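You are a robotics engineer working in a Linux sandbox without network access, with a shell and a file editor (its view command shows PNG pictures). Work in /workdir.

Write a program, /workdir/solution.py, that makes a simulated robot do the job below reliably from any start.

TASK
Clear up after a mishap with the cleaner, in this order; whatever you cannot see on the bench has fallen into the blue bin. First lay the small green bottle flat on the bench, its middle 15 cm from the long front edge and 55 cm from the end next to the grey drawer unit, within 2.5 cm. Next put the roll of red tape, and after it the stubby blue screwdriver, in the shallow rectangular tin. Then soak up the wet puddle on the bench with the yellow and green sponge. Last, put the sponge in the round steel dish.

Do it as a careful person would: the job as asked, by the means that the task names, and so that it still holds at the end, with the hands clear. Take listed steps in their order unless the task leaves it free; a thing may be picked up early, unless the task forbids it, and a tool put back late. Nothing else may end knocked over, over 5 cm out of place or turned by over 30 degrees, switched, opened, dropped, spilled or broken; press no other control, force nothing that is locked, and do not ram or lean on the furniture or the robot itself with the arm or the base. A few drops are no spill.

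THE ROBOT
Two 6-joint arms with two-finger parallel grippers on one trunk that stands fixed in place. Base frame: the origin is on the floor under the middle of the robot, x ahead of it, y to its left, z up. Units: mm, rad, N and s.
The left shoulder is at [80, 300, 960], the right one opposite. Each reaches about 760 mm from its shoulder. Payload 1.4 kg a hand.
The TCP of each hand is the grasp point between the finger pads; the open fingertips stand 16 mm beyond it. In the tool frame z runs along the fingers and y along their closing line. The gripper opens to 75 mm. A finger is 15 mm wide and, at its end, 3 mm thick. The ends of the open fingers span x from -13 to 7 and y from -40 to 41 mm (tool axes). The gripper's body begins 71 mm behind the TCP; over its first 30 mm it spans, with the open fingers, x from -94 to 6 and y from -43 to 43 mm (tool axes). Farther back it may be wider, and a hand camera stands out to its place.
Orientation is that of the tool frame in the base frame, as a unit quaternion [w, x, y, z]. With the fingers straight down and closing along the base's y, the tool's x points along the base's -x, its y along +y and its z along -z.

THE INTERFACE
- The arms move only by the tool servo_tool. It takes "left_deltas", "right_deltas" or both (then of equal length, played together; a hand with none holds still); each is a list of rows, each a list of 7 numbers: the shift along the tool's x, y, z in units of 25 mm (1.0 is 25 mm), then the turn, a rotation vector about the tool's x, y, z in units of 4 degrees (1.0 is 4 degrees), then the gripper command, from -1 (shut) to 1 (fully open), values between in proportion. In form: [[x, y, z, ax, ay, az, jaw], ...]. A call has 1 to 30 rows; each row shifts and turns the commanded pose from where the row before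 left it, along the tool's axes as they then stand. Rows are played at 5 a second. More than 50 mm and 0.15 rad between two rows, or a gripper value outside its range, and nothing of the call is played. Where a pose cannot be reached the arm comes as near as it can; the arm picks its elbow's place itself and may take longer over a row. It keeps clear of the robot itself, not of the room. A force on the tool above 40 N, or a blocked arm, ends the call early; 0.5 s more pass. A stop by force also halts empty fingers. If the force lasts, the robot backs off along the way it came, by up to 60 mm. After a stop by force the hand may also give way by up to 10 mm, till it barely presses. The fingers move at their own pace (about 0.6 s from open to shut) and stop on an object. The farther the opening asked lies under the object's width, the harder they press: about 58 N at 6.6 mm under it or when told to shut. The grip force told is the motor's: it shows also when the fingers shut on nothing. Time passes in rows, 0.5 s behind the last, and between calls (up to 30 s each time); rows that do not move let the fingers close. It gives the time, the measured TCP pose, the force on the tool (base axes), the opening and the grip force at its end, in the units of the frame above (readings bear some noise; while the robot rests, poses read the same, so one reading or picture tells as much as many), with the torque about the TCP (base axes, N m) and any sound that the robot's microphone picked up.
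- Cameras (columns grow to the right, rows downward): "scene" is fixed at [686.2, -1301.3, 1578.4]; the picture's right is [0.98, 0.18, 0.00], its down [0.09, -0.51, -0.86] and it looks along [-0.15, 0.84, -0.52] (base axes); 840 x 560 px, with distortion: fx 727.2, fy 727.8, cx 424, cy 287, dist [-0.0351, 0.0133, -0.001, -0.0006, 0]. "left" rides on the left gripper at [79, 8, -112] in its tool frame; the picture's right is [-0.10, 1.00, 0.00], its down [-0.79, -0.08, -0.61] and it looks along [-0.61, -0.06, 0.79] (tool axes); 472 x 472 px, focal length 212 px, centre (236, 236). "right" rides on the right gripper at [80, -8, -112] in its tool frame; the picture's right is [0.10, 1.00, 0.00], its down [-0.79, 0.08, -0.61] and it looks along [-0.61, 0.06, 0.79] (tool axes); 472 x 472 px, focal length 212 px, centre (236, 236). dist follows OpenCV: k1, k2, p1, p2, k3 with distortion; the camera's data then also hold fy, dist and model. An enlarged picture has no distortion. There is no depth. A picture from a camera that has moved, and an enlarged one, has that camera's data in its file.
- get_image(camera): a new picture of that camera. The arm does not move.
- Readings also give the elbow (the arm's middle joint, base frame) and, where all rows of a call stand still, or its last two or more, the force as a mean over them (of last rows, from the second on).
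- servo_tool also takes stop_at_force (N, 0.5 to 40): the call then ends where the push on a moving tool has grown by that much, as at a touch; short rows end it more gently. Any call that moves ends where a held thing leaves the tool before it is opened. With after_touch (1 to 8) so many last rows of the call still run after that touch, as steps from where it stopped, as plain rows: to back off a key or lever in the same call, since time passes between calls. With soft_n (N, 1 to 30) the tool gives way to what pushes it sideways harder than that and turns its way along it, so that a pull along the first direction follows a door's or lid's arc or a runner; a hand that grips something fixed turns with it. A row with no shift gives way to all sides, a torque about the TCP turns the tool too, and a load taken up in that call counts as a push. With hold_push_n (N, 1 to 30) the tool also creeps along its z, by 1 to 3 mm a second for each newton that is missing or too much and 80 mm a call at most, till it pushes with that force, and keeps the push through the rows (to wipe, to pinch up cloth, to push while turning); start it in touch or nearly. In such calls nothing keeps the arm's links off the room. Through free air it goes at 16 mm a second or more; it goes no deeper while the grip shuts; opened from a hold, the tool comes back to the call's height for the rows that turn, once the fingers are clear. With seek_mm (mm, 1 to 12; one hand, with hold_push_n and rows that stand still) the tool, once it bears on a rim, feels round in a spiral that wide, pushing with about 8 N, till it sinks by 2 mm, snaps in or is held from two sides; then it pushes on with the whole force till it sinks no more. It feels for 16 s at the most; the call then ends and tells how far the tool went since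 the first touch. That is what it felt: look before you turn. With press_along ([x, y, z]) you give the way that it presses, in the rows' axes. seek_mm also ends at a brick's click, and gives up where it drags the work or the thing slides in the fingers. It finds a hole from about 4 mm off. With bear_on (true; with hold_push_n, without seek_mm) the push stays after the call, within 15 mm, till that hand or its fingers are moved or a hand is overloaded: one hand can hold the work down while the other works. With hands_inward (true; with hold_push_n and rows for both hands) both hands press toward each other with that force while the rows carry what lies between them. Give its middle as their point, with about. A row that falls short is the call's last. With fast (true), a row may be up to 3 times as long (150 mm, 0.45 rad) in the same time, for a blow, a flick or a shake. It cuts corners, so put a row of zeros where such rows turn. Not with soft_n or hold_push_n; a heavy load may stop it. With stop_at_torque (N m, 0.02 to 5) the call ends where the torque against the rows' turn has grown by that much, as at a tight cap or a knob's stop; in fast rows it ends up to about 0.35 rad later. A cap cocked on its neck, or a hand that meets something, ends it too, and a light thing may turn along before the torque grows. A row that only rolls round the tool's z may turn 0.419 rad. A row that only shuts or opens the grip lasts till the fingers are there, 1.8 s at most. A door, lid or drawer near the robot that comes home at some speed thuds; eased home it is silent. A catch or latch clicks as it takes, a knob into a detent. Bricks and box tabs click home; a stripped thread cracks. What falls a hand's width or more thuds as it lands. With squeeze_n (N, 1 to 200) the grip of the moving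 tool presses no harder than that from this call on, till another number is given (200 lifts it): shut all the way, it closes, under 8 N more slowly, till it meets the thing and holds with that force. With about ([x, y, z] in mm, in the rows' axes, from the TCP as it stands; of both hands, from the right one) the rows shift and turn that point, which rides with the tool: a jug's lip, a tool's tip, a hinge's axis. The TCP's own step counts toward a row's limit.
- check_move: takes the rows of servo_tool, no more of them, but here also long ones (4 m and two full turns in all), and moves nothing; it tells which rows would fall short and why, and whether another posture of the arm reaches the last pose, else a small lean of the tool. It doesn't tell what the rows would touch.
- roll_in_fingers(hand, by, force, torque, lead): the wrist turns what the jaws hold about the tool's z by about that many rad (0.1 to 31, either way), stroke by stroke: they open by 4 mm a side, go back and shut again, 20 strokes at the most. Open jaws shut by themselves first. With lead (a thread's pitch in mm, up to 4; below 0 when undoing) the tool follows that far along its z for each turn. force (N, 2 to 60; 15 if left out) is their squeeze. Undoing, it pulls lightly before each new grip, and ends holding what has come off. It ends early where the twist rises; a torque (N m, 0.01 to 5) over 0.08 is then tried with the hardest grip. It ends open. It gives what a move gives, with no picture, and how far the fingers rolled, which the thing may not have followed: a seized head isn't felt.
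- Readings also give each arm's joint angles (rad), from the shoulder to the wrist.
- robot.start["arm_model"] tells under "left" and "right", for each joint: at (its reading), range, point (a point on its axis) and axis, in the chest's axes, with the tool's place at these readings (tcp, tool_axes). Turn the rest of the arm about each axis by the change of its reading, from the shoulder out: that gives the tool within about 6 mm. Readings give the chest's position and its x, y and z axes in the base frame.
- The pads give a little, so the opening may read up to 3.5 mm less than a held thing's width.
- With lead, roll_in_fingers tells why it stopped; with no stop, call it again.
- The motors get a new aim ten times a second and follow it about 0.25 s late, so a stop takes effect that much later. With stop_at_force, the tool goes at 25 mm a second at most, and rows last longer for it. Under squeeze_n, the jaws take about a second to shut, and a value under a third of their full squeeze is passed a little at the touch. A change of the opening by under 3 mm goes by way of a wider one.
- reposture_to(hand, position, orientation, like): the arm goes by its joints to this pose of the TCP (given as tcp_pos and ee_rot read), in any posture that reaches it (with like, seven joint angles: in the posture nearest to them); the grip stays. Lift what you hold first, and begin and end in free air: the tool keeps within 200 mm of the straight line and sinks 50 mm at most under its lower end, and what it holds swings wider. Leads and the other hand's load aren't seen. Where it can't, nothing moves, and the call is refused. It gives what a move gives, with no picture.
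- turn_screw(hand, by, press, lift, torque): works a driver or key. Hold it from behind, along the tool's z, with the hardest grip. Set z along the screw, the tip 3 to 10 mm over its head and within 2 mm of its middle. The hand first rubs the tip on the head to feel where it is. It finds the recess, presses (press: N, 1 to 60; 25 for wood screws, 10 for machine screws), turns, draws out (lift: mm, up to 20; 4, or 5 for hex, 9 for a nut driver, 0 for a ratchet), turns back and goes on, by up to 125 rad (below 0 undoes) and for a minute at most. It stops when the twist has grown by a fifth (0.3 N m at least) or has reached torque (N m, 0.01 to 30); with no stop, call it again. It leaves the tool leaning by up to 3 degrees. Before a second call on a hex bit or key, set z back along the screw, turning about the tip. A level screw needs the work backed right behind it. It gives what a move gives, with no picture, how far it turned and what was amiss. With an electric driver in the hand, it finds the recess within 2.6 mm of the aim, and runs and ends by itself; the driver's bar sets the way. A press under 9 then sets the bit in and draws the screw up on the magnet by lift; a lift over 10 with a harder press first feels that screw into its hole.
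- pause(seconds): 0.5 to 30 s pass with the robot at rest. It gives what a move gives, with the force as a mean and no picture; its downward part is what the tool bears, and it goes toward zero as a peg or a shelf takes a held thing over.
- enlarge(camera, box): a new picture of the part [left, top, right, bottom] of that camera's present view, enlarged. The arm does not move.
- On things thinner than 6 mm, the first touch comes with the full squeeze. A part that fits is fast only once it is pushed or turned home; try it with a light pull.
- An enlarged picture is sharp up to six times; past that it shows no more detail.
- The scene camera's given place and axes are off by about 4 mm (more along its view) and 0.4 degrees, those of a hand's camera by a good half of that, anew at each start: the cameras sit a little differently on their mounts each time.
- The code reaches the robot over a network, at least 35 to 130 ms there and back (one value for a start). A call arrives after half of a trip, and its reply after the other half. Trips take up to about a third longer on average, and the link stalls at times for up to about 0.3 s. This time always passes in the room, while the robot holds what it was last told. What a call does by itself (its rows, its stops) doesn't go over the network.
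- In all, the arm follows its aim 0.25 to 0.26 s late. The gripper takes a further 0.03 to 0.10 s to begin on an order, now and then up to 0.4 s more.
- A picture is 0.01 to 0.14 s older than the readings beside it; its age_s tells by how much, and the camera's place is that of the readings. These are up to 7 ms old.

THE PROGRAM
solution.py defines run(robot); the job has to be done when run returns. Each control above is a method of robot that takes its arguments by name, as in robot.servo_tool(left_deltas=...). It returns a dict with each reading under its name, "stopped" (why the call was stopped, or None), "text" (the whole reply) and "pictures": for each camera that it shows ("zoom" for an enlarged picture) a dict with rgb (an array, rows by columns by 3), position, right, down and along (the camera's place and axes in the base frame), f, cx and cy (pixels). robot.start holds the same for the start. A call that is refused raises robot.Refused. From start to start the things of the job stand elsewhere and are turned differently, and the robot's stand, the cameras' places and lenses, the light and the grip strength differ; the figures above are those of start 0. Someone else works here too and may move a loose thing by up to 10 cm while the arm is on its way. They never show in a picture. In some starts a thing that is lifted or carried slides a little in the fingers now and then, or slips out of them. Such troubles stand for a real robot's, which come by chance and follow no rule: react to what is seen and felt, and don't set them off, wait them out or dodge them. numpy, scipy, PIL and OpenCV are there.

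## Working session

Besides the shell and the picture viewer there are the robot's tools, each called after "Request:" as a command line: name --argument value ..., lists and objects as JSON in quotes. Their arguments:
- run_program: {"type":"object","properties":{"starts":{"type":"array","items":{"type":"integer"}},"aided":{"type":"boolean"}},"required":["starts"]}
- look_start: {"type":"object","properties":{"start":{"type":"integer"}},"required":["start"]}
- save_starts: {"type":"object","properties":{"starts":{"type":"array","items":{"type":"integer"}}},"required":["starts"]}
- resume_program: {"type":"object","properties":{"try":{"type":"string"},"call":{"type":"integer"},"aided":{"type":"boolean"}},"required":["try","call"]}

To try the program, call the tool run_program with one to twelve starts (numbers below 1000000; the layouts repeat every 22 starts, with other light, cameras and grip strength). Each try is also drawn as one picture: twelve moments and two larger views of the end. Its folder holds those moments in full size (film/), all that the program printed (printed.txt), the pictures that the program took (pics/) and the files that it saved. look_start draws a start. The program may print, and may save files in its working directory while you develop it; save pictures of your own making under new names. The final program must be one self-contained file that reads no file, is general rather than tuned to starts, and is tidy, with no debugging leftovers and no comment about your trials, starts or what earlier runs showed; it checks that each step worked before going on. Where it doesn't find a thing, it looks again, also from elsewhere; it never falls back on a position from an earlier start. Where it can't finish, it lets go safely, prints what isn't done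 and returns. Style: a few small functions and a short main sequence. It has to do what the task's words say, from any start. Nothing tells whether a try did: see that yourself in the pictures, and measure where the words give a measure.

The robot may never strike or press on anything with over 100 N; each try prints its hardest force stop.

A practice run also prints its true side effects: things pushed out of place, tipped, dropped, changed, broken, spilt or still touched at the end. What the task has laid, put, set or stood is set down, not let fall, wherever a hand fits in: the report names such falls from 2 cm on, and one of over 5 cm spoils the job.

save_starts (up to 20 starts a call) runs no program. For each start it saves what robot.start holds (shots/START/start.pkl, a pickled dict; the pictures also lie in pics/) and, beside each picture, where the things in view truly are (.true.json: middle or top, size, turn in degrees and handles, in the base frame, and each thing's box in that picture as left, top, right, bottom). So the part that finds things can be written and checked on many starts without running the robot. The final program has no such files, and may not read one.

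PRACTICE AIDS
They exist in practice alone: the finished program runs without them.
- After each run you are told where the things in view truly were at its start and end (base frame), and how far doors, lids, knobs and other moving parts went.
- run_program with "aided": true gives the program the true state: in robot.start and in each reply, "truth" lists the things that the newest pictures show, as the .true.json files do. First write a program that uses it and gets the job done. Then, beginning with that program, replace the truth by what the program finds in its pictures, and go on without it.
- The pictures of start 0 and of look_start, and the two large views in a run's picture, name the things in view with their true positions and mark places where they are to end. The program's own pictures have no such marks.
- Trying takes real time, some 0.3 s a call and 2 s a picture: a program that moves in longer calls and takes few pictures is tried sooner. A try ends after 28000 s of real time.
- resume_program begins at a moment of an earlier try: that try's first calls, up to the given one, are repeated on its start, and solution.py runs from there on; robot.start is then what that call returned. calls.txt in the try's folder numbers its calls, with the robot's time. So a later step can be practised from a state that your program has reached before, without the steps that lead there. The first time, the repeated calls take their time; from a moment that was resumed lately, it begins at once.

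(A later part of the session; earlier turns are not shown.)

```bash
cd /workdir && sed -n 1,420p solution.py
```

```text
"""Clear the bench: lay the bottle down, tin the tape and the screwdriver, wipe the puddle.

The arms' readings are some degrees off, so every hand picture is first tied to the earlier
ones by the speckle of the bench top. Things are then found by matching their outlines in
top-down views, and grips are chosen for reach and clearance. Units: mm and degrees.
"""
from contextlib import suppress
from dataclasses import dataclass
from functools import lru_cache
from itertools import combinations, product
from operator import itemgetter

import cv2
import numpy as np
from scipy.optimize import least_squares
from scipy.spatial import ConvexHull
from scipy.spatial.distance import cdist
from scipy.spatial.transform import Rotation

BENCH_Z = 760.0
GOAL_FROM_FRONT, GOAL_FROM_END = 150.0, 550.0
TAPE_CORNER = np.array([28.5, 11.5, 0])  # the tape's middle when it lies in a corner of the tin
UP = np.array([0, 0, 1.0])
first = itemgetter(0)

VIEWS = []  # the pictures that are tied to each other, those of the survey first
EDGES = []  # (inward normal, offset) of the bench's front edge and of its end by the drawers


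class Setback(Exception):
    """A step went wrong and may be tried again."""


class Unfinished(Exception):
    """The job can't go on."""


# ---------------------------------------------------------------- the things

def ring(radius, z, n=24):
    a = np.linspace(0, 2 * np.pi, n, endpoint=False)
    return np.c_[radius * np.cos(a), radius * np.sin(a), np.full(n, z)]


def oblong(length, width, corner, z):
    arc = ring(corner, z) @ turn(7.5).T
    return arc + np.sign(arc) * [length / 2 - corner, width / 2 - corner, 0]


def rod(height, *sections):
    """Points of a round body that lies along x, from its (x, radius) sections."""
    return np.vstack([ring(r, x)[:, ::-1] + [0, 0, height] for x, r in sections])


def turn(yaw):
    return Rotation.from_rotvec(np.multiply.outer(yaw, UP), degrees=True).as_matrix()


@dataclass(frozen=True)
class Grip:
    point: tuple    # between the pads, in the thing's frame; they close along its y
    width: float    # opening on the thing
    opening: float  # opening that goes round it
    short: float    # how far the TCP stays behind the point
    squeeze: float


@dataclass(eq=False)
class Form:
    """One way that a thing can lie."""
    parts: list   # (colour, corners of a convex part), painted in this order
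    level: float  # height above its support of the plane in which it is matched
    grips: tuple = ()


class Thing:
    def __init__(self, name, symmetry, sure, *forms):
        self.name, self.forms, self.form = name, forms, forms[0]
        self.symmetry = symmetry  # it looks the same after this turn; 0 if round
        self.sure = sure          # match score from which it counts as found
        self.pose = None          # (place of its foot, yaw) when last seen
        self.glimpse = None       # place of a doubtful match in the last search

    def placed(self, points, pose=None):
        foot, yaw = pose or self.pose
        return points @ turn(yaw).T + foot

    def local(self, points):
        return (points - self.pose[0]) @ turn(self.pose[1])

    @property
    def corners(self):
        return np.vstack([points for _, points in self.form.parts])


def slab(length, width, corner, height):
    return np.r_[oblong(length, width, corner, 0), oblong(length, width, corner, height)]


def screwdriver(rise, height, blue):
    """The screwdriver with its shaft propped up by this angle, and its handle's middle at this height."""
    tilt = Rotation.from_euler("y", -rise, degrees=True)
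    parts = [("edge", (31, 4), (71, 4)), (blue, (-24, 8), (-15, 16)), (blue, (20, 13.5), (31, 13.5)),
             ("black", (-14, 17), (2, 17.5), (19, 13.5))]
    return Form([(colour, tilt.apply(rod(0, *sections)) + height * UP) for colour, *sections in parts],
                height, (Grip((2, 0, height), 35, 47, 7, 30),))


BIN = Thing("blue bin", 180, 0.35, Form([("blue", slab(240, 200, 12, 85))], 85))
TIN = Thing("tin", 180, 0.26, Form([("steel", np.r_[oblong(125, 92, 12, 32), oblong(123, 90, 12, 3)]),
                                    ("rim", oblong(124, 91, 12, 32))], 32))
DISH = Thing("dish", 0, 0.22, Form([("sheen", ring(74, 42, 48)), ("rim", ring(74, 42, 48))], 42))
BOTTLE = Thing("bottle", 360, 0.35, Form([("green", rod(22, (-56, 22), (20, 22), (42, 12))),
                                          ("white", rod(22, (44, 13), (60, 13)))], 22,
                                         tuple(Grip((x, 0, 22), 44, 62, 4, 30) for x in (-10, 5))))
TAPE = Thing("tape", 0, 0.35, Form([("red", np.r_[ring(31, 0), ring(31, 19)]), (None, ring(21, 19))], 19,
                                   (Grip((0, 24, 9.5), 14, 32, 10, 30),)))
DRIVER = Thing("screwdriver", 360, 0.4,
               screwdriver(0, 16.5, "cobalt"), screwdriver(14, 17.5, "blue"), screwdriver(30, 21, "cobalt"))
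SPONGE = Thing("sponge", 180, 0.52,
               Form([("foam", slab(90, 60, 6, 32))], 32, tuple(Grip((x, 0, 19), 48, 75, 5, 11) for x in (-15, 0, 15))),
               Form([("foam", slab(90, 32, 6, 62))], 40, (Grip((0, 0, 36), 31, 75, 5, 11),)))
VESSELS = BIN, TIN, DISH
THINGS = *VESSELS, SPONGE, BOTTLE, TAPE, DRIVER


def inset(points):
    """How far points lie inside the edges of the bench."""
    return np.min([points @ normal - offset for normal, offset in EDGES], 0)


def inside(vessel, xy, margin=0):
    outline = vessel.placed(vessel.corners)[:, :2].astype(np.float32)
    return cv2.pointPolygonTest(cv2.convexHull(outline), tuple(map(float, xy[:2])), True) > margin


def support_z(xy):
    """Height of the bench, or of the floor of the vessel that stands at xy."""
    for vessel, floor in ((BIN, 4), (TIN, 4), (DISH, 12)):
        if vessel.pose and inside(vessel, xy):
            return BENCH_Z + floor
    return BENCH_Z


# ---------------------------------------------------------------- pictures

def ramp(value, off, on):
    return np.clip((value - off) / (on - off), 0, 1)


@lru_cache(8)
def colour_maps(view):
    """How well each pixel fits each named colour (0 to 1), judged against the bench's colour."""
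    rgb = cv2.GaussianBlur(view.picture["rgb"].astype(np.float32), (0, 0), 0.7)
    r, g, b = np.log((rgb + 3) / view.bench).transpose(2, 0, 1)
    light, rg, bg = (r + g + b) / 3, r - g, b - g
    plain = ramp(np.maximum(abs(rg), abs(bg)), 0.24, 0.15)
    green = ramp(-rg, 0.17, 0.33) * ramp(-bg, 0.04, 0.16)
    yellow = ramp(-bg, 0.3, 0.5) * ramp(rg, 0.42, 0.3)
    metal = ramp(light, -2.0, -1.5) * plain
    sheen = ramp(cv2.GaussianBlur(rg + bg, (0, 0), 1), 0.01, 0.05) * metal
    edge = ramp(np.hypot(cv2.Sobel(light, -1, 1, 0), cv2.Sobel(light, -1, 0, 1)), 0.15, 0.6)
    return {"green": green, "foam": np.maximum(green, yellow), "edge": edge, "rim": edge,
            "red": ramp(rg, 0.45, 0.8) * ramp(bg, -0.4, -0.25),
            "blue": ramp(b - r, 0.12, 0.3) * ramp(bg, 0.03, 0.12),
            "cobalt": ramp(bg, 0.38, 0.5),
            "white": ramp(light, -0.6, -0.3) * ramp(bg, 0.0, 0.05) * plain,
            "black": ramp(light, -0.85, -1.1) * plain,
            "sheen": sheen, "steel": np.maximum(sheen, ramp(light, -0.3, -0.6) * metal),
            "bench": ramp(light, -0.7, -0.5) * plain, "light": light, "cool": b - r}


def grid(centre, half, step, z):
    """A square of points at height z; columns run along x, rows along y."""
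    ticks = np.arange(-round(half / step), round(half / step) + 1) * step
    x, y = np.meshgrid(ticks + centre[0], ticks + centre[1])
    return np.dstack([x, y, np.full_like(x, z)])


class View:
    """A hand picture, and the error (shift, turn about the TCP) of the pose read with it."""

    def __init__(self, picture, tcp, in_the_way, effects, error, earlier):
        self.picture, self.tcp, self.effects, self.error = picture, tcp, effects, error
        self.axes = np.array([picture["right"], picture["down"], picture["along"]])
        self.centre = np.array([picture["cx"], picture["cy"]]) - 0.5
        self.free = np.ones(picture["rgb"].shape[:2], np.float32)
        for body in in_the_way:
            outline = self.project(body, np.zeros(6)).clip(-3000, 3000).astype(np.int32)
            cv2.fillConvexPoly(self.free, cv2.convexHull(outline), 0)
        self.free = cv2.erode(self.free, np.ones((9, 9)))
        pixels = picture["rgb"][self.free > 0].astype(np.float32)
        low, high = np.percentile(pixels.min(1), [80, 97])
        self.bench = np.median(pixels[(pixels.min(1) >= low) & (pixels.min(1) <= high)], 0)
        usual = np.median([view.bench for view in earlier[:3] or [self]], 0)
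        if np.ptp(np.log(self.bench / usual)) > 0.09:  # no bench in sight
            self.bench = 0.8 * usual

    def frame(self, error=None):
        error = self.error if error is None else error
        twist = cv2.Rodrigues(np.radians(error[3:]))[0]
        return self.tcp + error[:3] + twist @ (self.picture["position"] - self.tcp), self.axes @ twist.T

    def project(self, points, error=None):
        eye, axes = self.frame(error)
        q = (points - eye) @ axes.T
        return q[..., :2] / np.maximum(q[..., 2:], 1) * self.picture["f"] + self.centre

    def on_bench(self, pixels, error=None):
        eye, axes = self.frame(error)
        rays = np.c_[(pixels - self.centre) / self.picture["f"], np.ones(len(pixels))] @ axes
        return eye + rays * (BENCH_Z - eye[2]) / np.minimum(rays[:, 2:], -0.01)

    def top_down(self, points, *colours):
        """Which of the points are in plain sight, and the named colour maps there."""
        pixels = self.project(points).astype(np.float32)
        images = [self.free] + [colour_maps(self)[c] for c in colours]
        return [cv2.remap(image, pixels, None, cv2.INTER_LINEAR) for image in images]

    def find_marks(self, step=1.5):
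        """SIFT features of the bench's speckle, taken from a top-down view."""
        eye, _ = self.frame()
        half = min(2.2 * (eye[2] - BENCH_Z), 480)
        points = grid(eye, half, step, BENCH_Z)
        free, bench, light = self.top_down(points, "bench", "light")
        usable = (free * bench > 0.9) & (np.linalg.norm(points[..., :2] - eye[:2], axis=2) < half)
        usable = cv2.erode((usable & (not EDGES or inset(points) > 5)).astype(np.uint8), np.ones((5, 5)))
        speckle = np.clip(128 + 900.0 * usable * (light - local_mean(light, usable, 10 / step)), 0, 255)
        sift = cv2.SIFT_create(1500, contrastThreshold=0.02)
        keys = list({k.pt: k for k in sift.detect(speckle.astype(np.uint8), usable)}.values())
        for key in keys:
            key.angle = 0
        keys, self.descriptors = sift.compute(speckle.astype(np.uint8), keys)
        self.marks = self.project(np.array([(*k.pt, 0) for k in keys]).reshape(-1, 3) * step + points[0, 0])


def local_mean(image, weight, sigma):
    weight = weight.astype(np.float32)
    return cv2.GaussianBlur(image * weight, (0, 0), sigma) / (cv2.GaussianBlur(weight, (0, 0), sigma) + 1e-4)


def common_marks(view, others, most=120):
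    """Links (other view, view, pixels there, pixels here) by bench marks that fit one plane."""
    here, pairs = view.on_bench(view.marks)[:, :2], []
    for k, other in enumerate(others):
        if min(len(view.marks), len(other.marks)) >= 12:
            there = other.on_bench(other.marks)[:, :2]
            near = (cdist(there, here) < 70).astype(np.uint8)
            rivals = cv2.BFMatcher().knnMatch(other.descriptors, view.descriptors, 2, mask=near)
            pairs += [(k, m[0].queryIdx, m[0].trainIdx, *there[m[0].queryIdx]) for m in rivals
                      if len(m) == 2 and m[0].distance < 0.8 * m[1].distance]
    if len(pairs) < 12:
        return []
    pairs, there = np.array(pairs)[:, :3].astype(int), np.array(pairs)[:, 3:]
    _, fits = cv2.findHomography(there, here[pairs[:, 2]], cv2.RANSAC, 2.0)
    if fits is None or len(set(pairs[fits.ravel() > 0, 2])) < 12:
        return []
    which, theirs, mine = np.random.default_rng(0).permutation(pairs[fits.ravel() > 0])[:most].T
    return [(others[k], view, others[k].marks[theirs[which == k]], view.marks[mine[which == k]])
            for k in set(which)]


def align(views, links, shift_sd, turn_sd):
    """Adjust the errors of these views till the linked marks agree."""
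    expected = np.array([view.error for view in views])

    def misfit(change):
        change = change.reshape(-1, 6)
        for view, error in zip(views, expected + change):
            view.error = error
        gaps = [(b.project(a.on_bench(in_a)) - in_b).ravel() for a, b, in_a, in_b in links]
        return np.concatenate([(change / np.repeat([shift_sd, turn_sd], 3)).ravel()]
                              + [gap / (1 + gap ** 2) ** 0.25 for gap in gaps])

    misfit(least_squares(misfit, np.zeros(expected.size), max_nfev=20).x)


# ---------------------------------------------------------------- finding things

def template(thing, pose, eye, step):
    """Weights for each colour: plus along the inside of the outline seen from eye, minus outside."""
    middle = pose[0] + thing.form.level * UP
    outlines = []
    for colour, points in thing.form.parts:
        rays = thing.placed(points, pose) - eye
        flat = eye + rays * (middle[2] - eye[2]) / np.minimum(rays[:, 2:], -20) - middle
        outlines.append((colour, flat[:, :2].clip(-250, 250) / step))
    half = int(max(abs(outline).max() for _, outline in outlines) + 8 / step)
    masks = {colour: np.zeros((2 * half + 1,) * 2, np.uint8) for colour, _ in outlines if colour}
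    for colour, outline in outlines:
        hull = cv2.convexHull(((outline + half) * 16).astype(np.int32))
        if colour == "rim":
            cv2.polylines(masks[colour], [hull], True, 1, max(1, round(2 / step)), shift=4)
        else:
            for name, mask in masks.items():
                cv2.fillConvexPoly(mask, hull, int(name == colour), shift=4)
    weights = []
    for mask in masks.values():
        inner = (mask > 0) & (cv2.distanceTransform(mask, cv2.DIST_L2, 3) <= 9 / step)
        outer = (mask == 0) & (cv2.distanceTransform(1 - mask, cv2.DIST_L2, 3) <= 6.5 / step)
        weights.append((inner / max(inner.sum(), 1) - outer / outer.sum()).astype(np.float32) / 2)
    return weights


def in_sight(view, thing, points):
    """Which points of a thing are hidden neither by the hand nor by the walls of the bin that it lies in."""
    free, eye, (*size, rim) = view.top_down(points)[0], view.frame()[0], BIN.corners.max(0)
    if thing in VESSELS or not inside(BIN, points.mean((0, 1))):
        return free
    part = np.minimum((BENCH_Z + rim - points[..., 2:]) / (eye[2] - points[..., 2:]), 1)
    return free * (abs(BIN.local(points + part * (eye - points))[..., :2]) < size).all(-1)


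def best_matches(view, thing, centre, radius, yaws, step):
    """Score (up to 1) and pose of each yaw's best match within radius of centre, the best first."""
    foot = np.array([centre[0], centre[1], BENCH_Z if thing in VESSELS else support_z(centre)])
    stencils = [template(thing, (foot, yaw), view.frame()[0], step) for yaw in yaws]
    margin, reach = max(len(s[0]) for s in stencils) // 2, round(radius / step)
    points = grid(foot, (margin + reach) * step, step, foot[2] + thing.form.level)
    _, *maps = view.top_down(points, *dict.fromkeys(colour for colour, _ in thing.form.parts if colour))
    free = in_sight(view, thing, points)
    votes, on_bench = [free * (2 * m - 1) for m in maps], inset(points[margin:-margin, margin:-margin]) > 0
    results = []
    for yaw, stencil in zip(yaws, stencils):
        cut = slice(margin - len(stencil[0]) // 2, len(free) - margin + len(stencil[0]) // 2)
        fits = [cv2.matchTemplate(vote[cut, cut], weights, cv2.TM_CCORR) for vote, weights in zip(votes, stencil)]
        _, score, _, at = cv2.minMaxLoc(np.prod(np.clip(fits, 0.03, 1), 0) ** (1 / len(fits)) * on_bench)
        results.append((score, (foot + np.append(np.array(at) - reach, 0) * step, yaw)))
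    return sorted(results, key=first, reverse=True)


def refine(view, thing, foot, yaw):
    """The best match close to a pose."""
    spread = np.arange(-3, 4) if thing.symmetry else np.zeros(1)
    for radius, yaw_step, step in ((30, 5, 2), (6, 1.5, 1)):
        score, (foot, yaw) = best_matches(view, thing, foot, radius, yaw + yaw_step * spread, step)[0]
    return score, (foot, yaw)


def spot(thing, views, centre, radius, lenient=False):
    """Search views for a thing and note its pose, if found.

    Less evidence will do where it last was and, if lenient, round about there.
    """
    last, last_form, matches = thing.pose, thing.form, []
    yaws = np.arange(0, thing.symmetry or 1, 10) + (last[1] - thing.symmetry / 2 if last else 0)
    for thing.form, view in product(thing.forms, views):
        leads = [pose for _, pose in best_matches(view, thing, centre, radius, yaws, 3)[:3]]
        for lead in filter(None, [last, *leads]):
            score, pose = refine(view, thing, *lead)
            score *= 1 if thing.form is thing.forms[0] else 0.9
            moved = np.linalg.norm(pose[0] - last[0]) if last else np.inf
            needed = 0.45 if moved < 28 else 0.6 if lenient and moved < 150 else 1
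            matches.append(((score > needed * thing.sure, score), pose, thing.form))
    (found, score), pose, form = max(matches, key=first)
    thing.pose, thing.form = (pose, form) if found else (last, last_form)
    thing.glimpse = pose[0] if not found and score > 0.6 * thing.sure else None
    return found


def confirm(thing, view):
    """Renew a thing's pose from close by, trusting a slanting view less along its line of sight.

    Tells whether it can still be where it was.
    """
    seen = in_sight(view, thing, thing.placed(thing.corners)[None]).mean()
    score, (foot, yaw) = refine(view, thing, *thing.pose)
    sight = foot + thing.form.level * UP - view.frame()[0]
    slant = sight * [1, 1, 0] / np.linalg.norm(sight)
    shift = (np.eye(3) - np.outer(slant, slant)) @ (foot - thing.pose[0])
    if score < thing.sure * 0.4 or np.linalg.norm(shift) > 20 or abs(yaw - thing.pose[1]) > 14:
        return seen < 0.45
    thing.pose = thing.pose[0] + shift, yaw
    return True


def find_edge(inward):
    """Normal and offset of the long line, about square to inward, where the bright top begins."""
    points, rise, seen = grid([550, 0], 800, 2, BENCH_Z)[:, 250:550], 0, 0
    for view in VIEWS:
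        (free_a, outer), (free_b, inner) = (view.top_down(points + side * inward, "light") for side in (-3, 3))
        rise, seen = rise + free_a * free_b * np.clip(inner - outer, -0.3, 0.3), seen + free_a * free_b
    lines = []
    for normal in (turn(angle) @ inward for angle in ([0] if EDGES else np.arange(-5, 5, 0.25))):
        sums = np.bincount((points @ normal / 2 + 1000.5).astype(int).ravel(), (rise / np.maximum(seen, 1)).ravel())
        lines.append((sums.max(), normal, (sums.argmax() - 1000) * 2))
    strength, normal, offset = max(lines, key=first)
    if strength < 20:
        raise Unfinished("an edge of the bench is not to be seen")
    return normal, offset


def wetness(views, points, surroundings):
    """How much darker and bluer than its surroundings the bare bench looks; a puddle gives about 1."""
    bare = inset(points) > 6
    for vessel in VESSELS:
        bare &= np.linalg.norm(points - vessel.pose[0], axis=2) > np.hypot(*vessel.corners.T[:2]).max() + 10
    total, seen = 0, 0
    for view in views:
        free, bench, *maps = view.top_down(points, "bench", "cool", "light")
        usable = cv2.erode((bare & (free * bench > 0.9)).astype(np.uint8), np.ones((5, 5)))
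        cool, light = (local_mean(m, usable, 1.5) - local_mean(m, usable, surroundings / 2) for m in maps)
        total, seen = total + usable * np.minimum(cool - 0.3 * light, 2 * cool) / 0.07, seen + usable
    return np.where(seen > 0, total / np.maximum(seen, 1), np.nan)


def find_puddle(views):
    """Points, 2 mm apart, of the largest wet patch in reach; None if there is none."""
    points = grid([450, 0], 700, 2, BENCH_Z)[:, 250:480]
    wet = cv2.morphologyEx((wetness(views, points, 50) > 0.45).astype(np.uint8), cv2.MORPH_OPEN, np.ones((5, 5)))
    _, labels = cv2.connectedComponents(wet)
    sizes = np.bincount(labels.ravel(), wet.ravel())
    return points[labels == sizes.argmax()] if sizes.max() > 200 else None


# ---------------------------------------------------------------- the arms

DOWN = np.diag([-1.0, 1.0, -1.0])
TRAVEL_Z = BENCH_Z + 140
WIDE_OPEN = 75
```

```bash
cd /workdir && sed -n 420,760p solution.py
```

```text
WIDE_OPEN = 75
FRICTION_LAG = np.array([0.2, 0.7, 0, 0.3, 0.15, 0.3, 0.25])  # degrees, shoulder to wrist
OFFSET_SD = np.array([0.5, 0.5, 0.01, 0.7, 2, 2, 2, 4, 4, 4, 0.7, 0.7, 0.7])  # of each joint, and of the whole pose


def attitude(yaw, tilt=(0, 0)):
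    """Tool axes: fingers down and closing along y, turned by yaw, tipped by a rotation vector."""
    return Rotation.from_rotvec([*tilt, 0], degrees=True).as_matrix() @ turn(yaw) @ DOWN


def yaw_and_tilt(axes):
    """The inverse of attitude, as one array."""
    fingers = axes[:, 2]
    tilt = np.array([fingers[1], -fingers[0]]) / max(np.hypot(*fingers[:2]), 1e-9)
    tilt *= np.degrees(np.arccos(np.clip(-fingers[2], -1, 1)))
    level = axes.T @ attitude(0, tilt)
    return np.array([np.degrees(np.arctan2(level[1, 0], level[0, 0])), *tilt])


def box(*spans):
    return np.array(list(product(*spans)), float)


def hand_bodies(opening):
    """Convex outlines of the two fingers, the gripper's body and the camera, in the tool frame."""
    finger = np.array([[7, 0, 16], [-10, 0, 16], [7, 3, 16], [-10, 3, 16], [8, 0, -60], [8, 28, -58],
                       [-88, 0, -60], [-88, 24, -60]]) + [0, opening / 2, 0]
    body = np.r_[box((-94, 6), (-43, 43), [-62]), box((-94, 6), (-55, 55), (-100, -190))]
    camera = np.r_[box((64, 96), (-24, 24), (-96, -128)), box([6], (-12, 12), (-108, -135))]
    return [finger, finger * [1, -1, 1], body, camera]


class Arm:
    """One arm. Poses are (tcp, axes) in the frame that the aligned pictures agree on."""

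    def __init__(self, robot, side):
        self.robot, self.side, self.reading = robot, side, robot.start
        self.shoulder = np.array([60, 300 if side == "left" else -300, 960])
        self.views = []  # those of its views whose error is known
        self.offsets = np.zeros(len(OFFSET_SD))
        self.lead = np.zeros(7)
        self.opening = WIDE_OPEN
        self.hold, self.load = None, []  # what it holds, and that thing's outline in the tool frame
        self.setbacks = 0  # since it last picked or placed something

    def read(self, name):
        return np.array(self.reading[f"{self.side}_{name}"], float)

    def read_pose(self):
        return self.read("tcp_pos"), Rotation.from_quat(np.roll(self.read("ee_rot"), -1)).as_matrix()

    def bearing(self, point):
        return np.degrees(np.arctan2(point[1] - self.shoulder[1], point[0] - self.shoulder[0]))

    def effects(self):
        """How each of the offsets shifts and turns the tool where it now stands."""
        return np.c_[np.kron(np.eye(2), self.read_pose()[1]) @ self.jacobian(self.read("joint angles")), np.eye(6)]

    def calibrate(self):
        """Fit the offsets to the errors of all its views, and to the last one exactly."""
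        weights = np.repeat([0.5, 3], 3)
        matrix = np.vstack([view.effects * weights[:, None] for view in self.views] + [np.diag(1 / OFFSET_SD)])
        errors = np.concatenate([view.error * weights for view in self.views] + [0 * OFFSET_SD])
        self.offsets = np.linalg.lstsq(matrix, errors, rcond=None)[0]
        self.offsets[-6:] += self.views[-1].error - self.views[-1].effects @ self.offsets

    def error(self, tcp):
        """Shift and turn from a pose as read near tcp to the true one; they swing round with the arm."""
        swing = turn(self.bearing(tcp) - self.bearing(self.read("tcp_pos")))
        return (self.effects() @ self.offsets).reshape(2, 3) @ swing.T

    def pose(self):
        tcp, axes = self.read_pose()
        shift, twist = self.error(tcp)
        return tcp + shift, Rotation.from_rotvec(twist, degrees=True).as_matrix() @ axes

    def as_read(self, tcp, axes):
        shift, twist = self.error(tcp.reshape(-1, 3).mean(0))
        return tcp - shift, Rotation.from_rotvec(-twist, degrees=True).as_matrix() @ axes

    def spare_reach(self, tcp, axes):
        """Margins, in mm or degrees, to the limits of the arm's stretch and of the wrist's roll."""
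        tcp, axes = self.as_read(tcp, axes)
        wrist = tcp + axes @ [-44, 0, -166.4] - self.shoulder
        radius = np.hypot(wrist[..., 0], wrist[..., 1])
        outward = wrist * [1, 1, 0] / radius[..., None]
        lean = np.arctan2((axes[..., 2] * outward).sum(-1), -axes[..., 2, 2])
        out, up = radius - 20 - 74 * np.sin(lean), wrist[..., 2] + 74 * np.cos(lean)
        span = np.hypot(out, up)
        forearm = np.arctan2(up, out) - np.arccos(np.clip((span ** 2 - 6192) / (504 * span), -1, 1))
        across = np.cross([0, 0, 1], outward)
        roll = np.arctan2((axes[..., 0] * across).sum(-1), (axes[..., 1] * across).sum(-1))
        return np.min([503 - span, span - 200, -3 * np.degrees(forearm - lean) - 6], 0), 114 - abs(np.degrees(roll))

    def within_reach(self, tcp, axes):
        """These axes, leant outward as little as needed to reach tcp."""
        leans = np.arange(0, 60, 0.5)[:, None] * turn(self.bearing(tcp) - 90)[:, 0]
        choices = Rotation.from_rotvec(leans, degrees=True).as_matrix() @ axes
        return choices[np.minimum(self.spare_reach(tcp, choices)[0], 0).argmax()]

    def jacobian(self, joints):
        """How the tool shifts and turns, in its own axes, for one degree of each joint."""
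        model = {name: np.array(value) for name, value in self.robot.start["arm_model"][self.side].items()}
        tcp, axes, columns = model["tcp"], model["tool_axes"].T, []
        for point, axis, angle in reversed(list(zip(model["point"], model["axis"], joints - model["at"]))):
            columns.insert(0, np.r_[np.radians(np.cross(axis, tcp - point)) @ axes, axis @ axes])
            spin = Rotation.from_rotvec(axis * angle).as_matrix()
            tcp, axes = point + spin @ (tcp - point), spin @ axes
        return np.array(columns).T

    def step(self, here, there):
        """The shift and turn from one pose to another, in the tool's axes as they are read."""
        here, there = self.as_read(*here), self.as_read(*there)
        swing = Rotation.from_matrix(here[1].T @ there[1]).as_rotvec(degrees=True)
        return np.r_[(there[0] - here[0]) @ here[1], swing]

    def play(self, steps, damping=0.01, **options):
        """Run steps, leading each joint by its friction."""
        joints, rows = self.read("joint angles"), []
        for step in steps:
            jacobian = self.jacobian(joints)
            motion = np.linalg.solve(jacobian.T @ jacobian + damping * np.eye(7), jacobian.T @ step)
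            lead = np.clip(self.lead + 5 * motion, -FRICTION_LAG, FRICTION_LAG)
            row = jacobian @ (motion + lead - self.lead) / [25, 25, 25, 4, 4, 4]
            rows.append([*row.tolist(), float(self.opening / WIDE_OPEN * 2 - 1)])
            joints, self.lead = joints + np.radians(motion), lead
        for k in range(0, len(rows), 30):
            self.reading = self.robot.servo_tool(**{f"{self.side}_deltas": rows[k:k + 30]}, **options)
            if self.reading["stopped"]:
                raise Setback(f"the {self.side} arm was stopped: {self.reading['stopped']}")

    def move(self, tcp, axes, stride=25):
        """Go along a straight line, leaning outward where the reach demands it."""
        here, steps = self.pose(), []
        start, end = np.r_[here[0], yaw_and_tilt(here[1])], np.r_[tcp, yaw_and_tilt(axes)]
        count = int(max(np.linalg.norm((end - start)[:3]) / stride, np.linalg.norm((end - start)[3:]) / 4)) + 1
        for way in np.linspace(start, end, count + 1)[1:]:
            there = way[:3], self.within_reach(way[:3], attitude(way[3], way[4:]))
            step = self.step(here, there)
            pieces = int(np.linalg.norm(step[3:]) / 6) + 1
            steps += [step / pieces] * pieces
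            here = there
        self.play(steps)

    def settle(self, tcp, axes, stride=15, touch=4.5):
        """Move, then trim what is left over, unless the hand bears on something with the force of a touch."""
        self.move(tcp, axes, stride)
        for _ in range(4):
            left = self.pose()[0] - tcp
            if np.linalg.norm(left / [2, 2, 3]) < 1 or (left[2] > 0 and self.read("ft_force")[2] > touch):
                break
            self.play([self.step(self.pose(), (tcp, self.within_reach(tcp, axes))) / 2] * 2, damping=1.0)

    def lower(self, tcp, axes, allowed, **options):
        self.settle(tcp, axes, 8, **options)
        if self.pose()[0][2] > tcp[2] + allowed:
            raise Setback(f"something is under the {self.side} hand")

    def rise(self):
        tcp, axes = self.pose()
        if tcp[2] < TRAVEL_Z - 80:
            self.move(tcp + 35 * UP, axes, 8)
        if tcp[2] < TRAVEL_Z - 10:
            self.move(np.array([*tcp[:2], TRAVEL_Z]), axes, 15)

    def travel(self, tcp, axes):
        """Cross the bench above everything on it, to tcp or to the place over it."""
        self.rise()
        self.move(np.array([*tcp[:2], max(tcp[2], TRAVEL_Z)]), axes)

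    def press(self, force, rows):
        """Creep straight down till the hand bears on something with this force."""
        self.play([np.zeros(6)] * rows, hold_push_n=force, press_along=(-self.pose()[1][2]).tolist())

    def set_jaws(self, opening, **options):
        self.opening = opening
        self.play([np.zeros(6)] * 3, **options)

    def check_hold(self):
        if abs(self.read("opening") / self.hold.grip.width - 1) > 0.6:
            tcp, thing = self.pose()[0], self.hold.thing
            thing.pose = np.array([*tcp[:2], support_z(tcp)]), thing.pose[1]
            self.let_go()
            raise Setback(f"the {thing.name} is not in the hand")

    def let_go(self):
        self.set_jaws(self.hold.grip.opening)
        self.hold, self.load = None, []
        self.rise()

    def recover(self, setback):
        """Lift the hand clear, and open it if it has lost its load."""
        print(f"Trying again, because {setback}.")
        self.setbacks += 1
        self.play([np.zeros(6)] * 3)
        if self.hold:
            with suppress(Setback):
                self.check_hold()
        self.rise()

    def give_up(self):
        """Set down what the hand holds, on the spot."""
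        if self.hold:
            for _ in range(3):
                self.press(3, 20)
            self.let_go()
        self.rise()

    def view(self, with_load=False):
        picture = self.robot.get_image(camera=self.side)["pictures"][self.side]
        tcp, axes = self.read_pose()
        bodies = hand_bodies(self.read("opening"))[:3] + ([] if with_load else self.load)
        bodies = [body @ axes.T + tcp for body in bodies]
        return View(picture, tcp, bodies, self.effects(), self.error(tcp).ravel(), self.views)

    def look(self):
        """A new view; where it can be tied to the earlier ones, it tells the arm's error anew."""
        view = self.view()
        view.find_marks()
        nearest = sorted(VIEWS[6:], key=lambda other: np.linalg.norm(other.tcp - view.tcp))
        links = common_marks(view, VIEWS[:6] + nearest[:3])
        if links:
            moved = min(np.linalg.norm(view.picture["position"] - self.views[-1].picture["position"]), 200)
            align([view], links, 1 + 0.01 * moved, 0.2 + 0.002 * moved)
            VIEWS.append(view)
            self.views.append(view)
            self.calibrate()
        return view

    def go_above(self, point, height=180, aside=0):
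        """Put the camera where it has a good view of a point of the bench, past what the hand holds."""
        bearing, radius = self.bearing(point), np.clip(np.linalg.norm((point - self.shoulder)[:2]), 330, 620)
        radius = 177 + 0.66 * radius if self.hold else min(radius, 490)
        tcp = self.shoulder * [1, 1, 0] + turn(bearing) @ [radius, aside, BENCH_Z + height]
        self.travel(tcp, attitude(bearing, 8 * turn(bearing - 90)[:2, 0]))

    def lookout(self, bearing, radius=375):
        return self.shoulder + turn(bearing) @ [radius, 0, 0]

    def search_points(self):
        return [self.lookout(bearing, radius) for radius in (590, 420) for bearing in (-32, -10, 12, 34)]

    def rest(self):
        self.go_above(self.lookout(np.sign(self.shoulder[1]) * 20), 220)


# ---------------------------------------------------------------- choosing grips and places
# A spot is a row (x, y, z, yaw) for a thing's foot; a stance adds how the hand rolls about its x.

@dataclass
class Hold:
    thing: Thing
    grip: Grip
    flip: int   # 0 or 180: which way round the hand is
    pitch: int  # how far the hand leans, about the closing line
    shift: tuple = (0, 0, 0)  # how far the thing is seen to sit from where it was meant to

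    def hand(self, stances):
        """The hand's pose for each stance."""
        yaw, roll = stances[..., 3], stances[..., 4]
        angles = np.stack([yaw + self.flip, roll, np.full_like(yaw, -self.pitch)], -1)
        axes = Rotation.from_euler("ZXY", angles, degrees=True).as_matrix() @ DOWN
        point = turn(yaw) @ np.subtract(self.grip.point, self.shift)
        return stances[..., :3] + point - self.grip.short * axes[..., 2], axes

    def cost(self, arm, stances, obstacles):
        """For each stance, how near the hand comes to the arm's limits, to other things and to the floor."""
        tcp, axes = self.hand(stances)
        stretch, spin = arm.spare_reach(tcp, axes)
        bodies = hand_bodies(self.grip.opening)
        lowest = (np.vstack(bodies) @ axes[:, 2].T).min(0) + tcp[:, 2] - stances[:, 2]
        cost = (10 * np.exp(-stretch / 6) + 10 * np.exp(-spin / 3) + 4 * np.exp(-lowest / 3)
                + ((self.pitch - 22) / 25) ** 2 + (stances[:, 4] / 20) ** 2 + abs(self.grip.point[0]) / 10)
        able = cost < max(200, cost.min() * 2)
        near = obstacles[np.linalg.norm(obstacles - tcp.mean(0), axis=1) < 170 + np.ptp(tcp, axis=0).max()]
        cost[able] += 20 * np.exp(-gaps(bodies, tcp[able], axes[able], near) / 5)
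        return cost

    def best_stance(self, arm, spots, costs, rolls, obstacles):
        """Cost and stance of the best of the spots, for the thing and the hand together."""
        stances = np.c_[np.repeat(spots, len(rolls), 0), np.tile(rolls, len(spots))]
        costs = np.repeat(costs, len(rolls)) + self.cost(arm, stances, obstacles)
        return costs.min(), stances[costs.argmin()]


def gaps(bodies, origins, axes, obstacles):
    """For each pose, the least distance from convex bodies to obstacle points; below 0 if they overlap."""
    local = ((obstacles - origins[:, None]) @ axes).astype(np.float32)
    hulls = (np.unique(ConvexHull(body).equations.round(3), axis=0).astype(np.float32) for body in bodies)
    return np.min([(local @ hull[:, :-1].T + hull[:, -1]).max(2).min(1, initial=99) for hull in hulls], 0)


def walls(but, drops=(0, 14, 35, 60)):
    """Points round the top of each thing that stands about, and down its sides."""
    points = []
    for thing in (thing for thing in THINGS if thing.pose and thing is not but):
        for part in (thing.placed(part) for _, part in thing.form.parts):
            hull = np.array([(*p[:2], part[:, 2].max()) for p in part[ConvexHull(part[:, :2]).vertices]])
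            points += [np.linspace(a, b, int(np.linalg.norm(b - a) / 7) + 1, endpoint=False) - drop * UP
                       for a, b in zip(hull, np.roll(hull, -1, 0)) for drop in drops]
    points = np.vstack(points)
    points = points[np.unique((points / 5).round(), axis=0, return_index=True)[1]]
    return points[points[:, 2] > BENCH_Z]


def spots_round(pose, xs, ys, yaws):
    """Spots on a grid in the frame of a pose."""
    local = box(xs, ys, [0], yaws)
    return np.c_[local[:, :3] @ turn(pose[1]).T + [*pose[0][:2], support_z(pose[0])], local[:, 3] + pose[1]]


@dataclass
class Errand:
    """A thing, the arm that moves it, and where it is to go."""
    arm: Arm
    thing: Thing
    spots: callable       # gives the spots that would do
    vessel: Thing = None
    avoid: tuple = ()     # arrays of further points to keep it off
    slide: float = 12     # how high it is while it slides home in the vessel
    misses: int = 0       # picks in a row that went wrong

    def roomy_spots(self):
        """The spots, with a cost for how tight they are; on the bench, the best few of each yaw."""
        spots = self.spots()
        if self.vessel:
            return spots, np.zeros(len(spots))
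        obstacles = np.vstack([walls(self.thing, [0]), *self.avoid])[:, :2]
        near = obstacles[cdist(obstacles, spots[:, :2]).min(1) < 110]
        room = gaps([self.thing.corners[:, :2]], spots[:, :2], turn(spots[:, 3])[:, :2, :2], near)
        room = np.minimum(room, inset(spots[:, :3]) - 50)
        by_yaw = [np.flatnonzero(spots[:, 3] == yaw) for yaw in np.unique(spots[:, 3])]
        best = np.concatenate([group[room[group].argsort()[-6:]] for group in by_yaw])
        return spots[best], 20 * np.exp(-room[best] / 15)

    def plan(self, holds):
        """Of (cost, stance at the pick, hold) in rising order, the best with a stance at the place added."""
        places, obstacles, best = self.roomy_spots(), walls(self.thing), (np.inf,)
        for pick_cost, pick, hold in holds:
            if pick_cost < best[0]:
                rolls = range(-24, 25, 6) if self.thing.symmetry == 360 else [0]
```

```bash
cd /workdir && sed -n 760,1100p solution.py; cp solution.py final_v3.py; md5sum solution.py
```

```text
                rolls = range(-24, 25, 6) if self.thing.symmetry == 360 else [0]
                cost, place = hold.best_stance(self.arm, *places, rolls, obstacles)
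                best = min(best, (pick_cost + cost, pick, hold, place), key=first)
        return best[1:]

    def place(self):
        """The best stance for the thing as it is held."""
        return self.plan([(0, None, self.arm.hold)])[2]


def ways_to_pick(arm, thing):
    """(cost, stance, hold) for each hold, the best first."""
    spots = spots_round(thing.pose, [0], [0], [0] if thing.symmetry else range(0, 360, 10))
    holds = [Hold(thing, *choice) for choice in product(thing.form.grips, (0, 180), range(0, 56, 5))]
    choices = spots, np.zeros(len(spots)), range(-27, 28, 3), walls(thing)
    return sorted([(*hold.best_stance(arm, *choices), hold) for hold in holds], key=first)


# ---------------------------------------------------------------- looking, picking and placing

def tie_survey():
    pairs = [(a, b) for a, b in combinations(VIEWS, 2) if np.linalg.norm(a.tcp - b.tcp) < 450]
    for view in VIEWS:
        view.find_marks()
    links = [link for a, b in pairs for link in common_marks(b, [a], 60)]
    for view in VIEWS:
        view.error = np.zeros(6)
    align(VIEWS, links, 4, 3)


def survey(left, right):
    """Look over the whole bench, tie the views together and find its edges and what stands on it."""
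    for arm, bearings in ((right, (30, 0, -32)), (left, (-30, 0, 32))):
        for bearing in bearings:
            arm.go_above(arm.lookout(bearing), 230)
            arm.views.append(arm.view())
    VIEWS[:] = right.views + left.views
    tie_survey()
    EDGES.append(find_edge(np.array([1.0, 0, 0])))
    EDGES.append(find_edge(turn(-90) @ EDGES[0][0]))
    tie_survey()
    left.calibrate()
    right.calibrate()
    for thing, arm, views in ((BIN, right, VIEWS[:3]), (TIN, right, VIEWS[:3]),
                              (DISH, left, VIEWS[3:]), (SPONGE, left, [VIEWS[0], *VIEWS[3:]])):
        if not spot(thing, views, arm.lookout(0, 400), 330):
            find(arm, thing)


def places_to_look(arm, thing):
    """Where a thing was, then the bin, then all round; a doubtful match is followed up at once.

    A second round is lenient, for a thing that has fallen may lie askew.
    """
    points = [pose[0] for pose in (thing.pose, BIN.pose) if pose] + arm.search_points()
    for lenient, point in product((False, True), points):
        if thing.glimpse is not None:
            yield thing.glimpse, lenient
        yield point, lenient


def find(arm, thing):
    """Look till the thing is found, and renew the poses of its neighbours too."""
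    for point, lenient in places_to_look(arm, thing):
        arm.go_above(point, aside=(0, 0, 80, -80)[arm.setbacks % 4])
        view = arm.look()
        if spot(thing, [view], point, 150, lenient):
            for other in THINGS:
                foot = (other.pose or BIN.pose or thing.pose)[0]
                if other is not thing and not arm.hold and np.linalg.norm(foot - thing.pose[0]) < 150:
                    spot(other, [view], foot, 110)
            return
    raise Unfinished(f"the {thing.name} is nowhere to be seen")


def pick_up(errand):
    """Come down on the thing, looking twice on the way, grip it and lift it. After a miss, aim a little aside."""
    arm, thing = errand.arm, errand.thing
    stance, hold, _ = errand.plan(ways_to_pick(arm, thing))
    arm.set_jaws(hold.grip.opening)
    arm.travel(*hold.hand(stance))
    for height in (45, 25):
        stance = follow(arm, thing, stance)
        tcp, axes = hold.hand(stance)
        tcp += (0, 4, -4)[errand.misses % 3] * axes[:, 1]
        arm.settle(tcp + height * (UP - axes[2, 1] * axes[:, 1]), axes)
    errand.misses += 1
    arm.lower(tcp, axes, 9, touch=9 if thing is SPONGE else 4.5)
    if thing is SPONGE and abs(stance[4]) > 10 > arm.spare_reach(tcp, axes)[0]:
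        draw_nearer(arm, thing)
    arm.set_jaws(0, squeeze_n=hold.grip.squeeze)
    arm.hold, arm.load = hold, [(thing.placed(thing.corners) - tcp) @ axes]
    arm.check_hold()
    errand.misses = arm.setbacks = 0
    arm.rise()
    arm.check_hold()


def draw_nearer(arm, thing):
    """Rolled jaws would tip a sponge at the limit of reach, so the open hand rakes it in."""
    tcp, axes = arm.pose()
    across = axes[:, 1] * [1, 1, 0]
    arm.settle(tcp + 55 * across * np.sign((arm.shoulder - tcp) @ across), axes, 6)
    raise Setback(f"the {thing.name} had to be drawn nearer")


def follow(arm, thing, stance):
    """The stance, moved along with a thing as a new view shows it. In the end the view from above wins."""
    foot, yaw = thing.pose
    if not confirm(thing, arm.look()) and arm.setbacks % 4 != 3:
        raise Setback(f"the {thing.name} is not where it was")
    return np.r_[thing.placed((stance[:3] - foot) @ turn(yaw)), stance[3] + thing.pose[1] - yaw, stance[4]]


def see_how_held(arm, stance):
    """A ring swivels as the jaws shut on its wall: see where it sits, as if it were down already."""
    hold, (tcp, axes), (goal, goal_axes) = arm.hold, arm.read_pose(), arm.hold.hand(stance)
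    view, matches = arm.view(with_load=True), []
    for sunk in (-4, 0, 4):
        view.error = np.r_[goal + sunk * UP - tcp, Rotation.from_matrix(goal_axes @ axes.T).as_rotvec(degrees=True)]
        matches.append(refine(view, hold.thing, stance[:3], 0))
    score, (foot, _) = max(matches, key=first)
    if score > hold.thing.sure:
        hold.shift += (foot - stance[:3]) * [1, 1, 0] @ turn(stance[3])


def set_down(errand):
    """Lower the held thing clear of a vessel's walls, slide it home, and let go if it is low enough."""
    arm, vessel, way_in = errand.arm, errand.vessel, np.zeros(3)
    if vessel:
        find(arm, vessel)
    stance = errand.place()
    tcp, axes = arm.hold.hand(stance)
    arm.travel(tcp, axes)
    arm.look()
    arm.settle(tcp + 60 * UP, axes)
    if vessel:
        stance = follow(arm, vessel, stance)
        way_in[:2] = turn(vessel.pose[1])[:2, :2] @ np.clip(-vessel.local(stance[:3])[:2], -9, 9)
    else:
        arm.look()
    if not errand.thing.symmetry:
        see_how_held(arm, stance)
    arm.check_hold()
    tcp, axes = arm.hold.hand(stance)
    home = tcp if arm.setbacks else tcp - way_in / 3  # at first, snug against the walls
    arm.settle(tcp + way_in + 45 * UP, axes)
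    arm.settle(tcp + way_in + (errand.slide + 3) * UP, axes, 8)
    if np.linalg.norm(way_in) > 5:
        arm.settle(home + (errand.slide - 3) * UP, axes, 4)
    arm.lower(home - 3 * UP, axes, 12 + 7 * arm.setbacks)
    arm.let_go()
    errand.thing.pose, arm.setbacks = (stance[:3], stance[3]), 0


def run_errand(errand, arrived):
    """Pick and place till a look from above shows the thing in place; it grows less fussy with each go."""
    arm, placed = errand.arm, 0
    for _ in range(10):
        try:
            if not arm.hold:
                find(arm, errand.thing)
                fell = arm.setbacks in (1, 2)  # even if it fell into place, it is to be set down properly
                if arrived(placed) and not fell:
                    return
                pick_up(errand)
            set_down(errand)
            placed += 1
        except Setback as setback:
            arm.recover(setback)
    raise Unfinished(f"the {errand.thing.name} could not be put in its place")


# ---------------------------------------------------------------- the job

def bottle_goal():
    """Where the bottle's middle is to lie, and the yaw of the bench."""
    (front, front_offset), (end, end_offset) = EDGES
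    point = front * (front_offset + GOAL_FROM_FRONT) + end * (end_offset + GOAL_FROM_END) + BENCH_Z * UP
    return point, np.degrees(np.arctan2(front[1], front[0]))


def off_goal(thing):
    return np.linalg.norm(thing.pose[0] - bottle_goal()[0])


def look_for_puddle(arms, views):
    puddle = find_puddle(views)
    for arm, point in [(arm, point) for arm in arms for point in arm.search_points()]:
        if puddle is None:
            arm.go_above(point)
            puddle = find_puddle([arm.look()])
    if puddle is None:
        raise Unfinished("the puddle is nowhere to be seen")
    return puddle


def park_sponge(arm, puddle):
    """See that the sponge lies on a free part of the bench, well away from the bottle's place."""
    spots = spots_round(bottle_goal(), (-60, -30, 0), range(200, 481, 20), range(0, 360, 15))
    run_errand(Errand(arm, SPONGE, lambda: spots, avoid=(puddle[::10],)), lambda _: off_goal(SPONGE) > 170)
    arm.rest()


def lay_bottle(arm, puddle):
    """Aim a little wide of the puddle, to leave room for the sponge."""
    goal, yaw = bottle_goal()
    away = goal - puddle.mean(0)
    spots = spots_round((goal + 9 * away / np.linalg.norm(away), yaw), [0], [0], range(0, 360, 5))
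    run_errand(Errand(arm, BOTTLE, lambda: spots, avoid=(puddle[::10],)),
               lambda placed: off_goal(BOTTLE) < min(13 + 2 * placed, 20))


def driver_spots(corners):
    """Spots with the handle in one of these corners of the tin and the shaft toward its other end."""
    return np.vstack([spots_round(TIN.pose, [33 * x], [13 * y], 90 + 90 * x + x * y * np.arange(-10, 41, 10))
                      for x, y in corners])


def tin_tape(arm):
    """The screwdriver fits only with the tape right in the corner across from its handle."""
    if not DRIVER.pose:
        find(arm, DRIVER)
    handle = Errand(arm, DRIVER, lambda: driver_spots(box((-1, 1), (-1, 1))), TIN).plan(ways_to_pick(arm, DRIVER))[2]
    x, y, _ = -np.sign(TIN.local(handle[:3])) * TAPE_CORNER
    run_errand(Errand(arm, TAPE, lambda: spots_round(TIN.pose, [x], [y], range(0, 360, 10)), TIN),
               lambda placed: (abs(TIN.local(TAPE.pose[0]) - [x, y, 4]) < min(5 * placed ** 3, 60)).all()
               and inside(TIN, TAPE.pose[0], 25))


def tin_driver(arm):
    corner = -np.sign(TIN.local(TAPE.pose[0])[:2])
    run_errand(Errand(arm, DRIVER, lambda: driver_spots([corner]), TIN, slide=24),
               lambda _: inside(TIN, DRIVER.pose[0], 5))
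    arm.rest()


def dab_stances(arm, wet, yaw):
    """A few stances that bring all wet points well under the sponge, as far as things nearby allow."""
    spots = spots_round((wet.mean(0), yaw), range(-60, 61, 3), range(-60, 61, 3), [0])
    stances, obstacles = np.c_[spots, np.zeros(len(spots))], walls(SPONGE)
    near = obstacles[np.linalg.norm(obstacles - wet.mean(0), axis=1) < 190]
    room = gaps(hand_bodies(arm.read("opening")) + arm.load, *arm.hold.hand(stances), near)
    stances, room = stances[room >= min(8, room.max())], room[room >= min(8, room.max())]
    depth = (SPONGE.corners.max(0) - abs((wet[::3] - stances[:, None, :3]) @ turn(yaw)))[..., :2].min(2)
    covered = depth >= np.clip(depth.max(0) - 2, -6, 12)
    while covered.any():
        best = (covered.sum(1) + room / 200).argmax()
        yield stances[best]
        covered = covered[:, ~covered[best]]


def dab(errand, wet):
    """Press the held sponge on the wet points, spot by spot."""
    arm, over = errand.arm, errand.place()
    arm.travel(*arm.hold.hand(over))
    arm.look()
    for stance in dab_stances(arm, wet, over[3]):
        tcp, axes = arm.hold.hand(stance)
        arm.settle(tcp + 18 * UP, axes)
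        arm.press(5, 14)
        arm.check_hold()
        arm.move(arm.pose()[0] + 35 * UP, axes, 10)


def views_of(arm, puddle):
    """Two views, so that what the hand hides in one shows in the other."""
    for aside in (0, 150):
        arm.go_above(puddle.mean(0), 170, aside)
        yield arm.look()


def still_wet(arm, puddle):
    """The points in and about the puddle's place that look wet."""
    points = grid(puddle.mean(0), 150, 2, BENCH_Z)
    level = wetness(list(views_of(arm, puddle)), points, 12)
    near = cdist(points.reshape(-1, 3), puddle[::10]).min(1).reshape(level.shape) < 50
    wet = cv2.morphologyEx((near & (level > 0.23)).astype(np.uint8), cv2.MORPH_OPEN, np.ones((3, 3)))
    return points[wet > 0]


def soak_up(arm, puddle):
    """See where the puddle has run to, and dab till no more than drops are left; the sponge stays in the hand."""
    wet = puddle = look_for_puddle([arm], list(views_of(arm, puddle)))
    errand = Errand(arm, SPONGE, lambda: spots_round((puddle.mean(0), 0), [0], [0], range(0, 360, 10)))
    for go in range(10):
        try:
            if arm.hold and go % 3 == 2:  # it may sit askew in the hand
                park_sponge(arm, puddle)
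            if not arm.hold:
                find(arm, SPONGE)
                pick_up(errand)
            dab(errand, wet)
            wet = still_wet(arm, puddle)
            if len(wet) <= 0.005 * go * len(puddle):
                return
        except Setback as setback:
            arm.recover(setback)
    raise Unfinished("the bench stays wet")


def dish_sponge(arm):
    run_errand(Errand(arm, SPONGE, lambda: spots_round(DISH.pose, [0], [0], range(0, 360, 10)), DISH),
               lambda _: inside(DISH, SPONGE.pose[0], 45))
    arm.rest()


def check_bottle(arm, puddle):
    """A round bottle rolls at a touch, so look at it once more."""
    find(arm, BOTTLE)
    if off_goal(BOTTLE) > 20:
        lay_bottle(arm, puddle)
    arm.rest()


def run(robot):
    left, right = arms = Arm(robot, "left"), Arm(robot, "right")
    to_do = {"clear the bottle's place": lambda: park_sponge(left, puddle),
             "lay the bottle flat": lambda: lay_bottle(right, puddle),
             "put the tape in the tin": lambda: tin_tape(right),
             "put the screwdriver in the tin": lambda: tin_driver(right),
             "soak up the puddle": lambda: soak_up(left, puddle),
             "put the sponge in the dish": lambda: dish_sponge(left),
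             "check the bottle": lambda: check_bottle(right, puddle)}
    try:
        survey(left, right)
        puddle = look_for_puddle(arms, VIEWS)
        for name in list(to_do):
            to_do[name]()
            del to_do[name]
    except Exception as trouble:
        print(f"Stopped, because {trouble}. Not done: {', '.join(to_do)}.")
        for arm in arms:
            with suppress(Setback, robot.Refused):
                arm.give_up()
3df662f7fdefdc71c10734046558cc0b  solution.py
```

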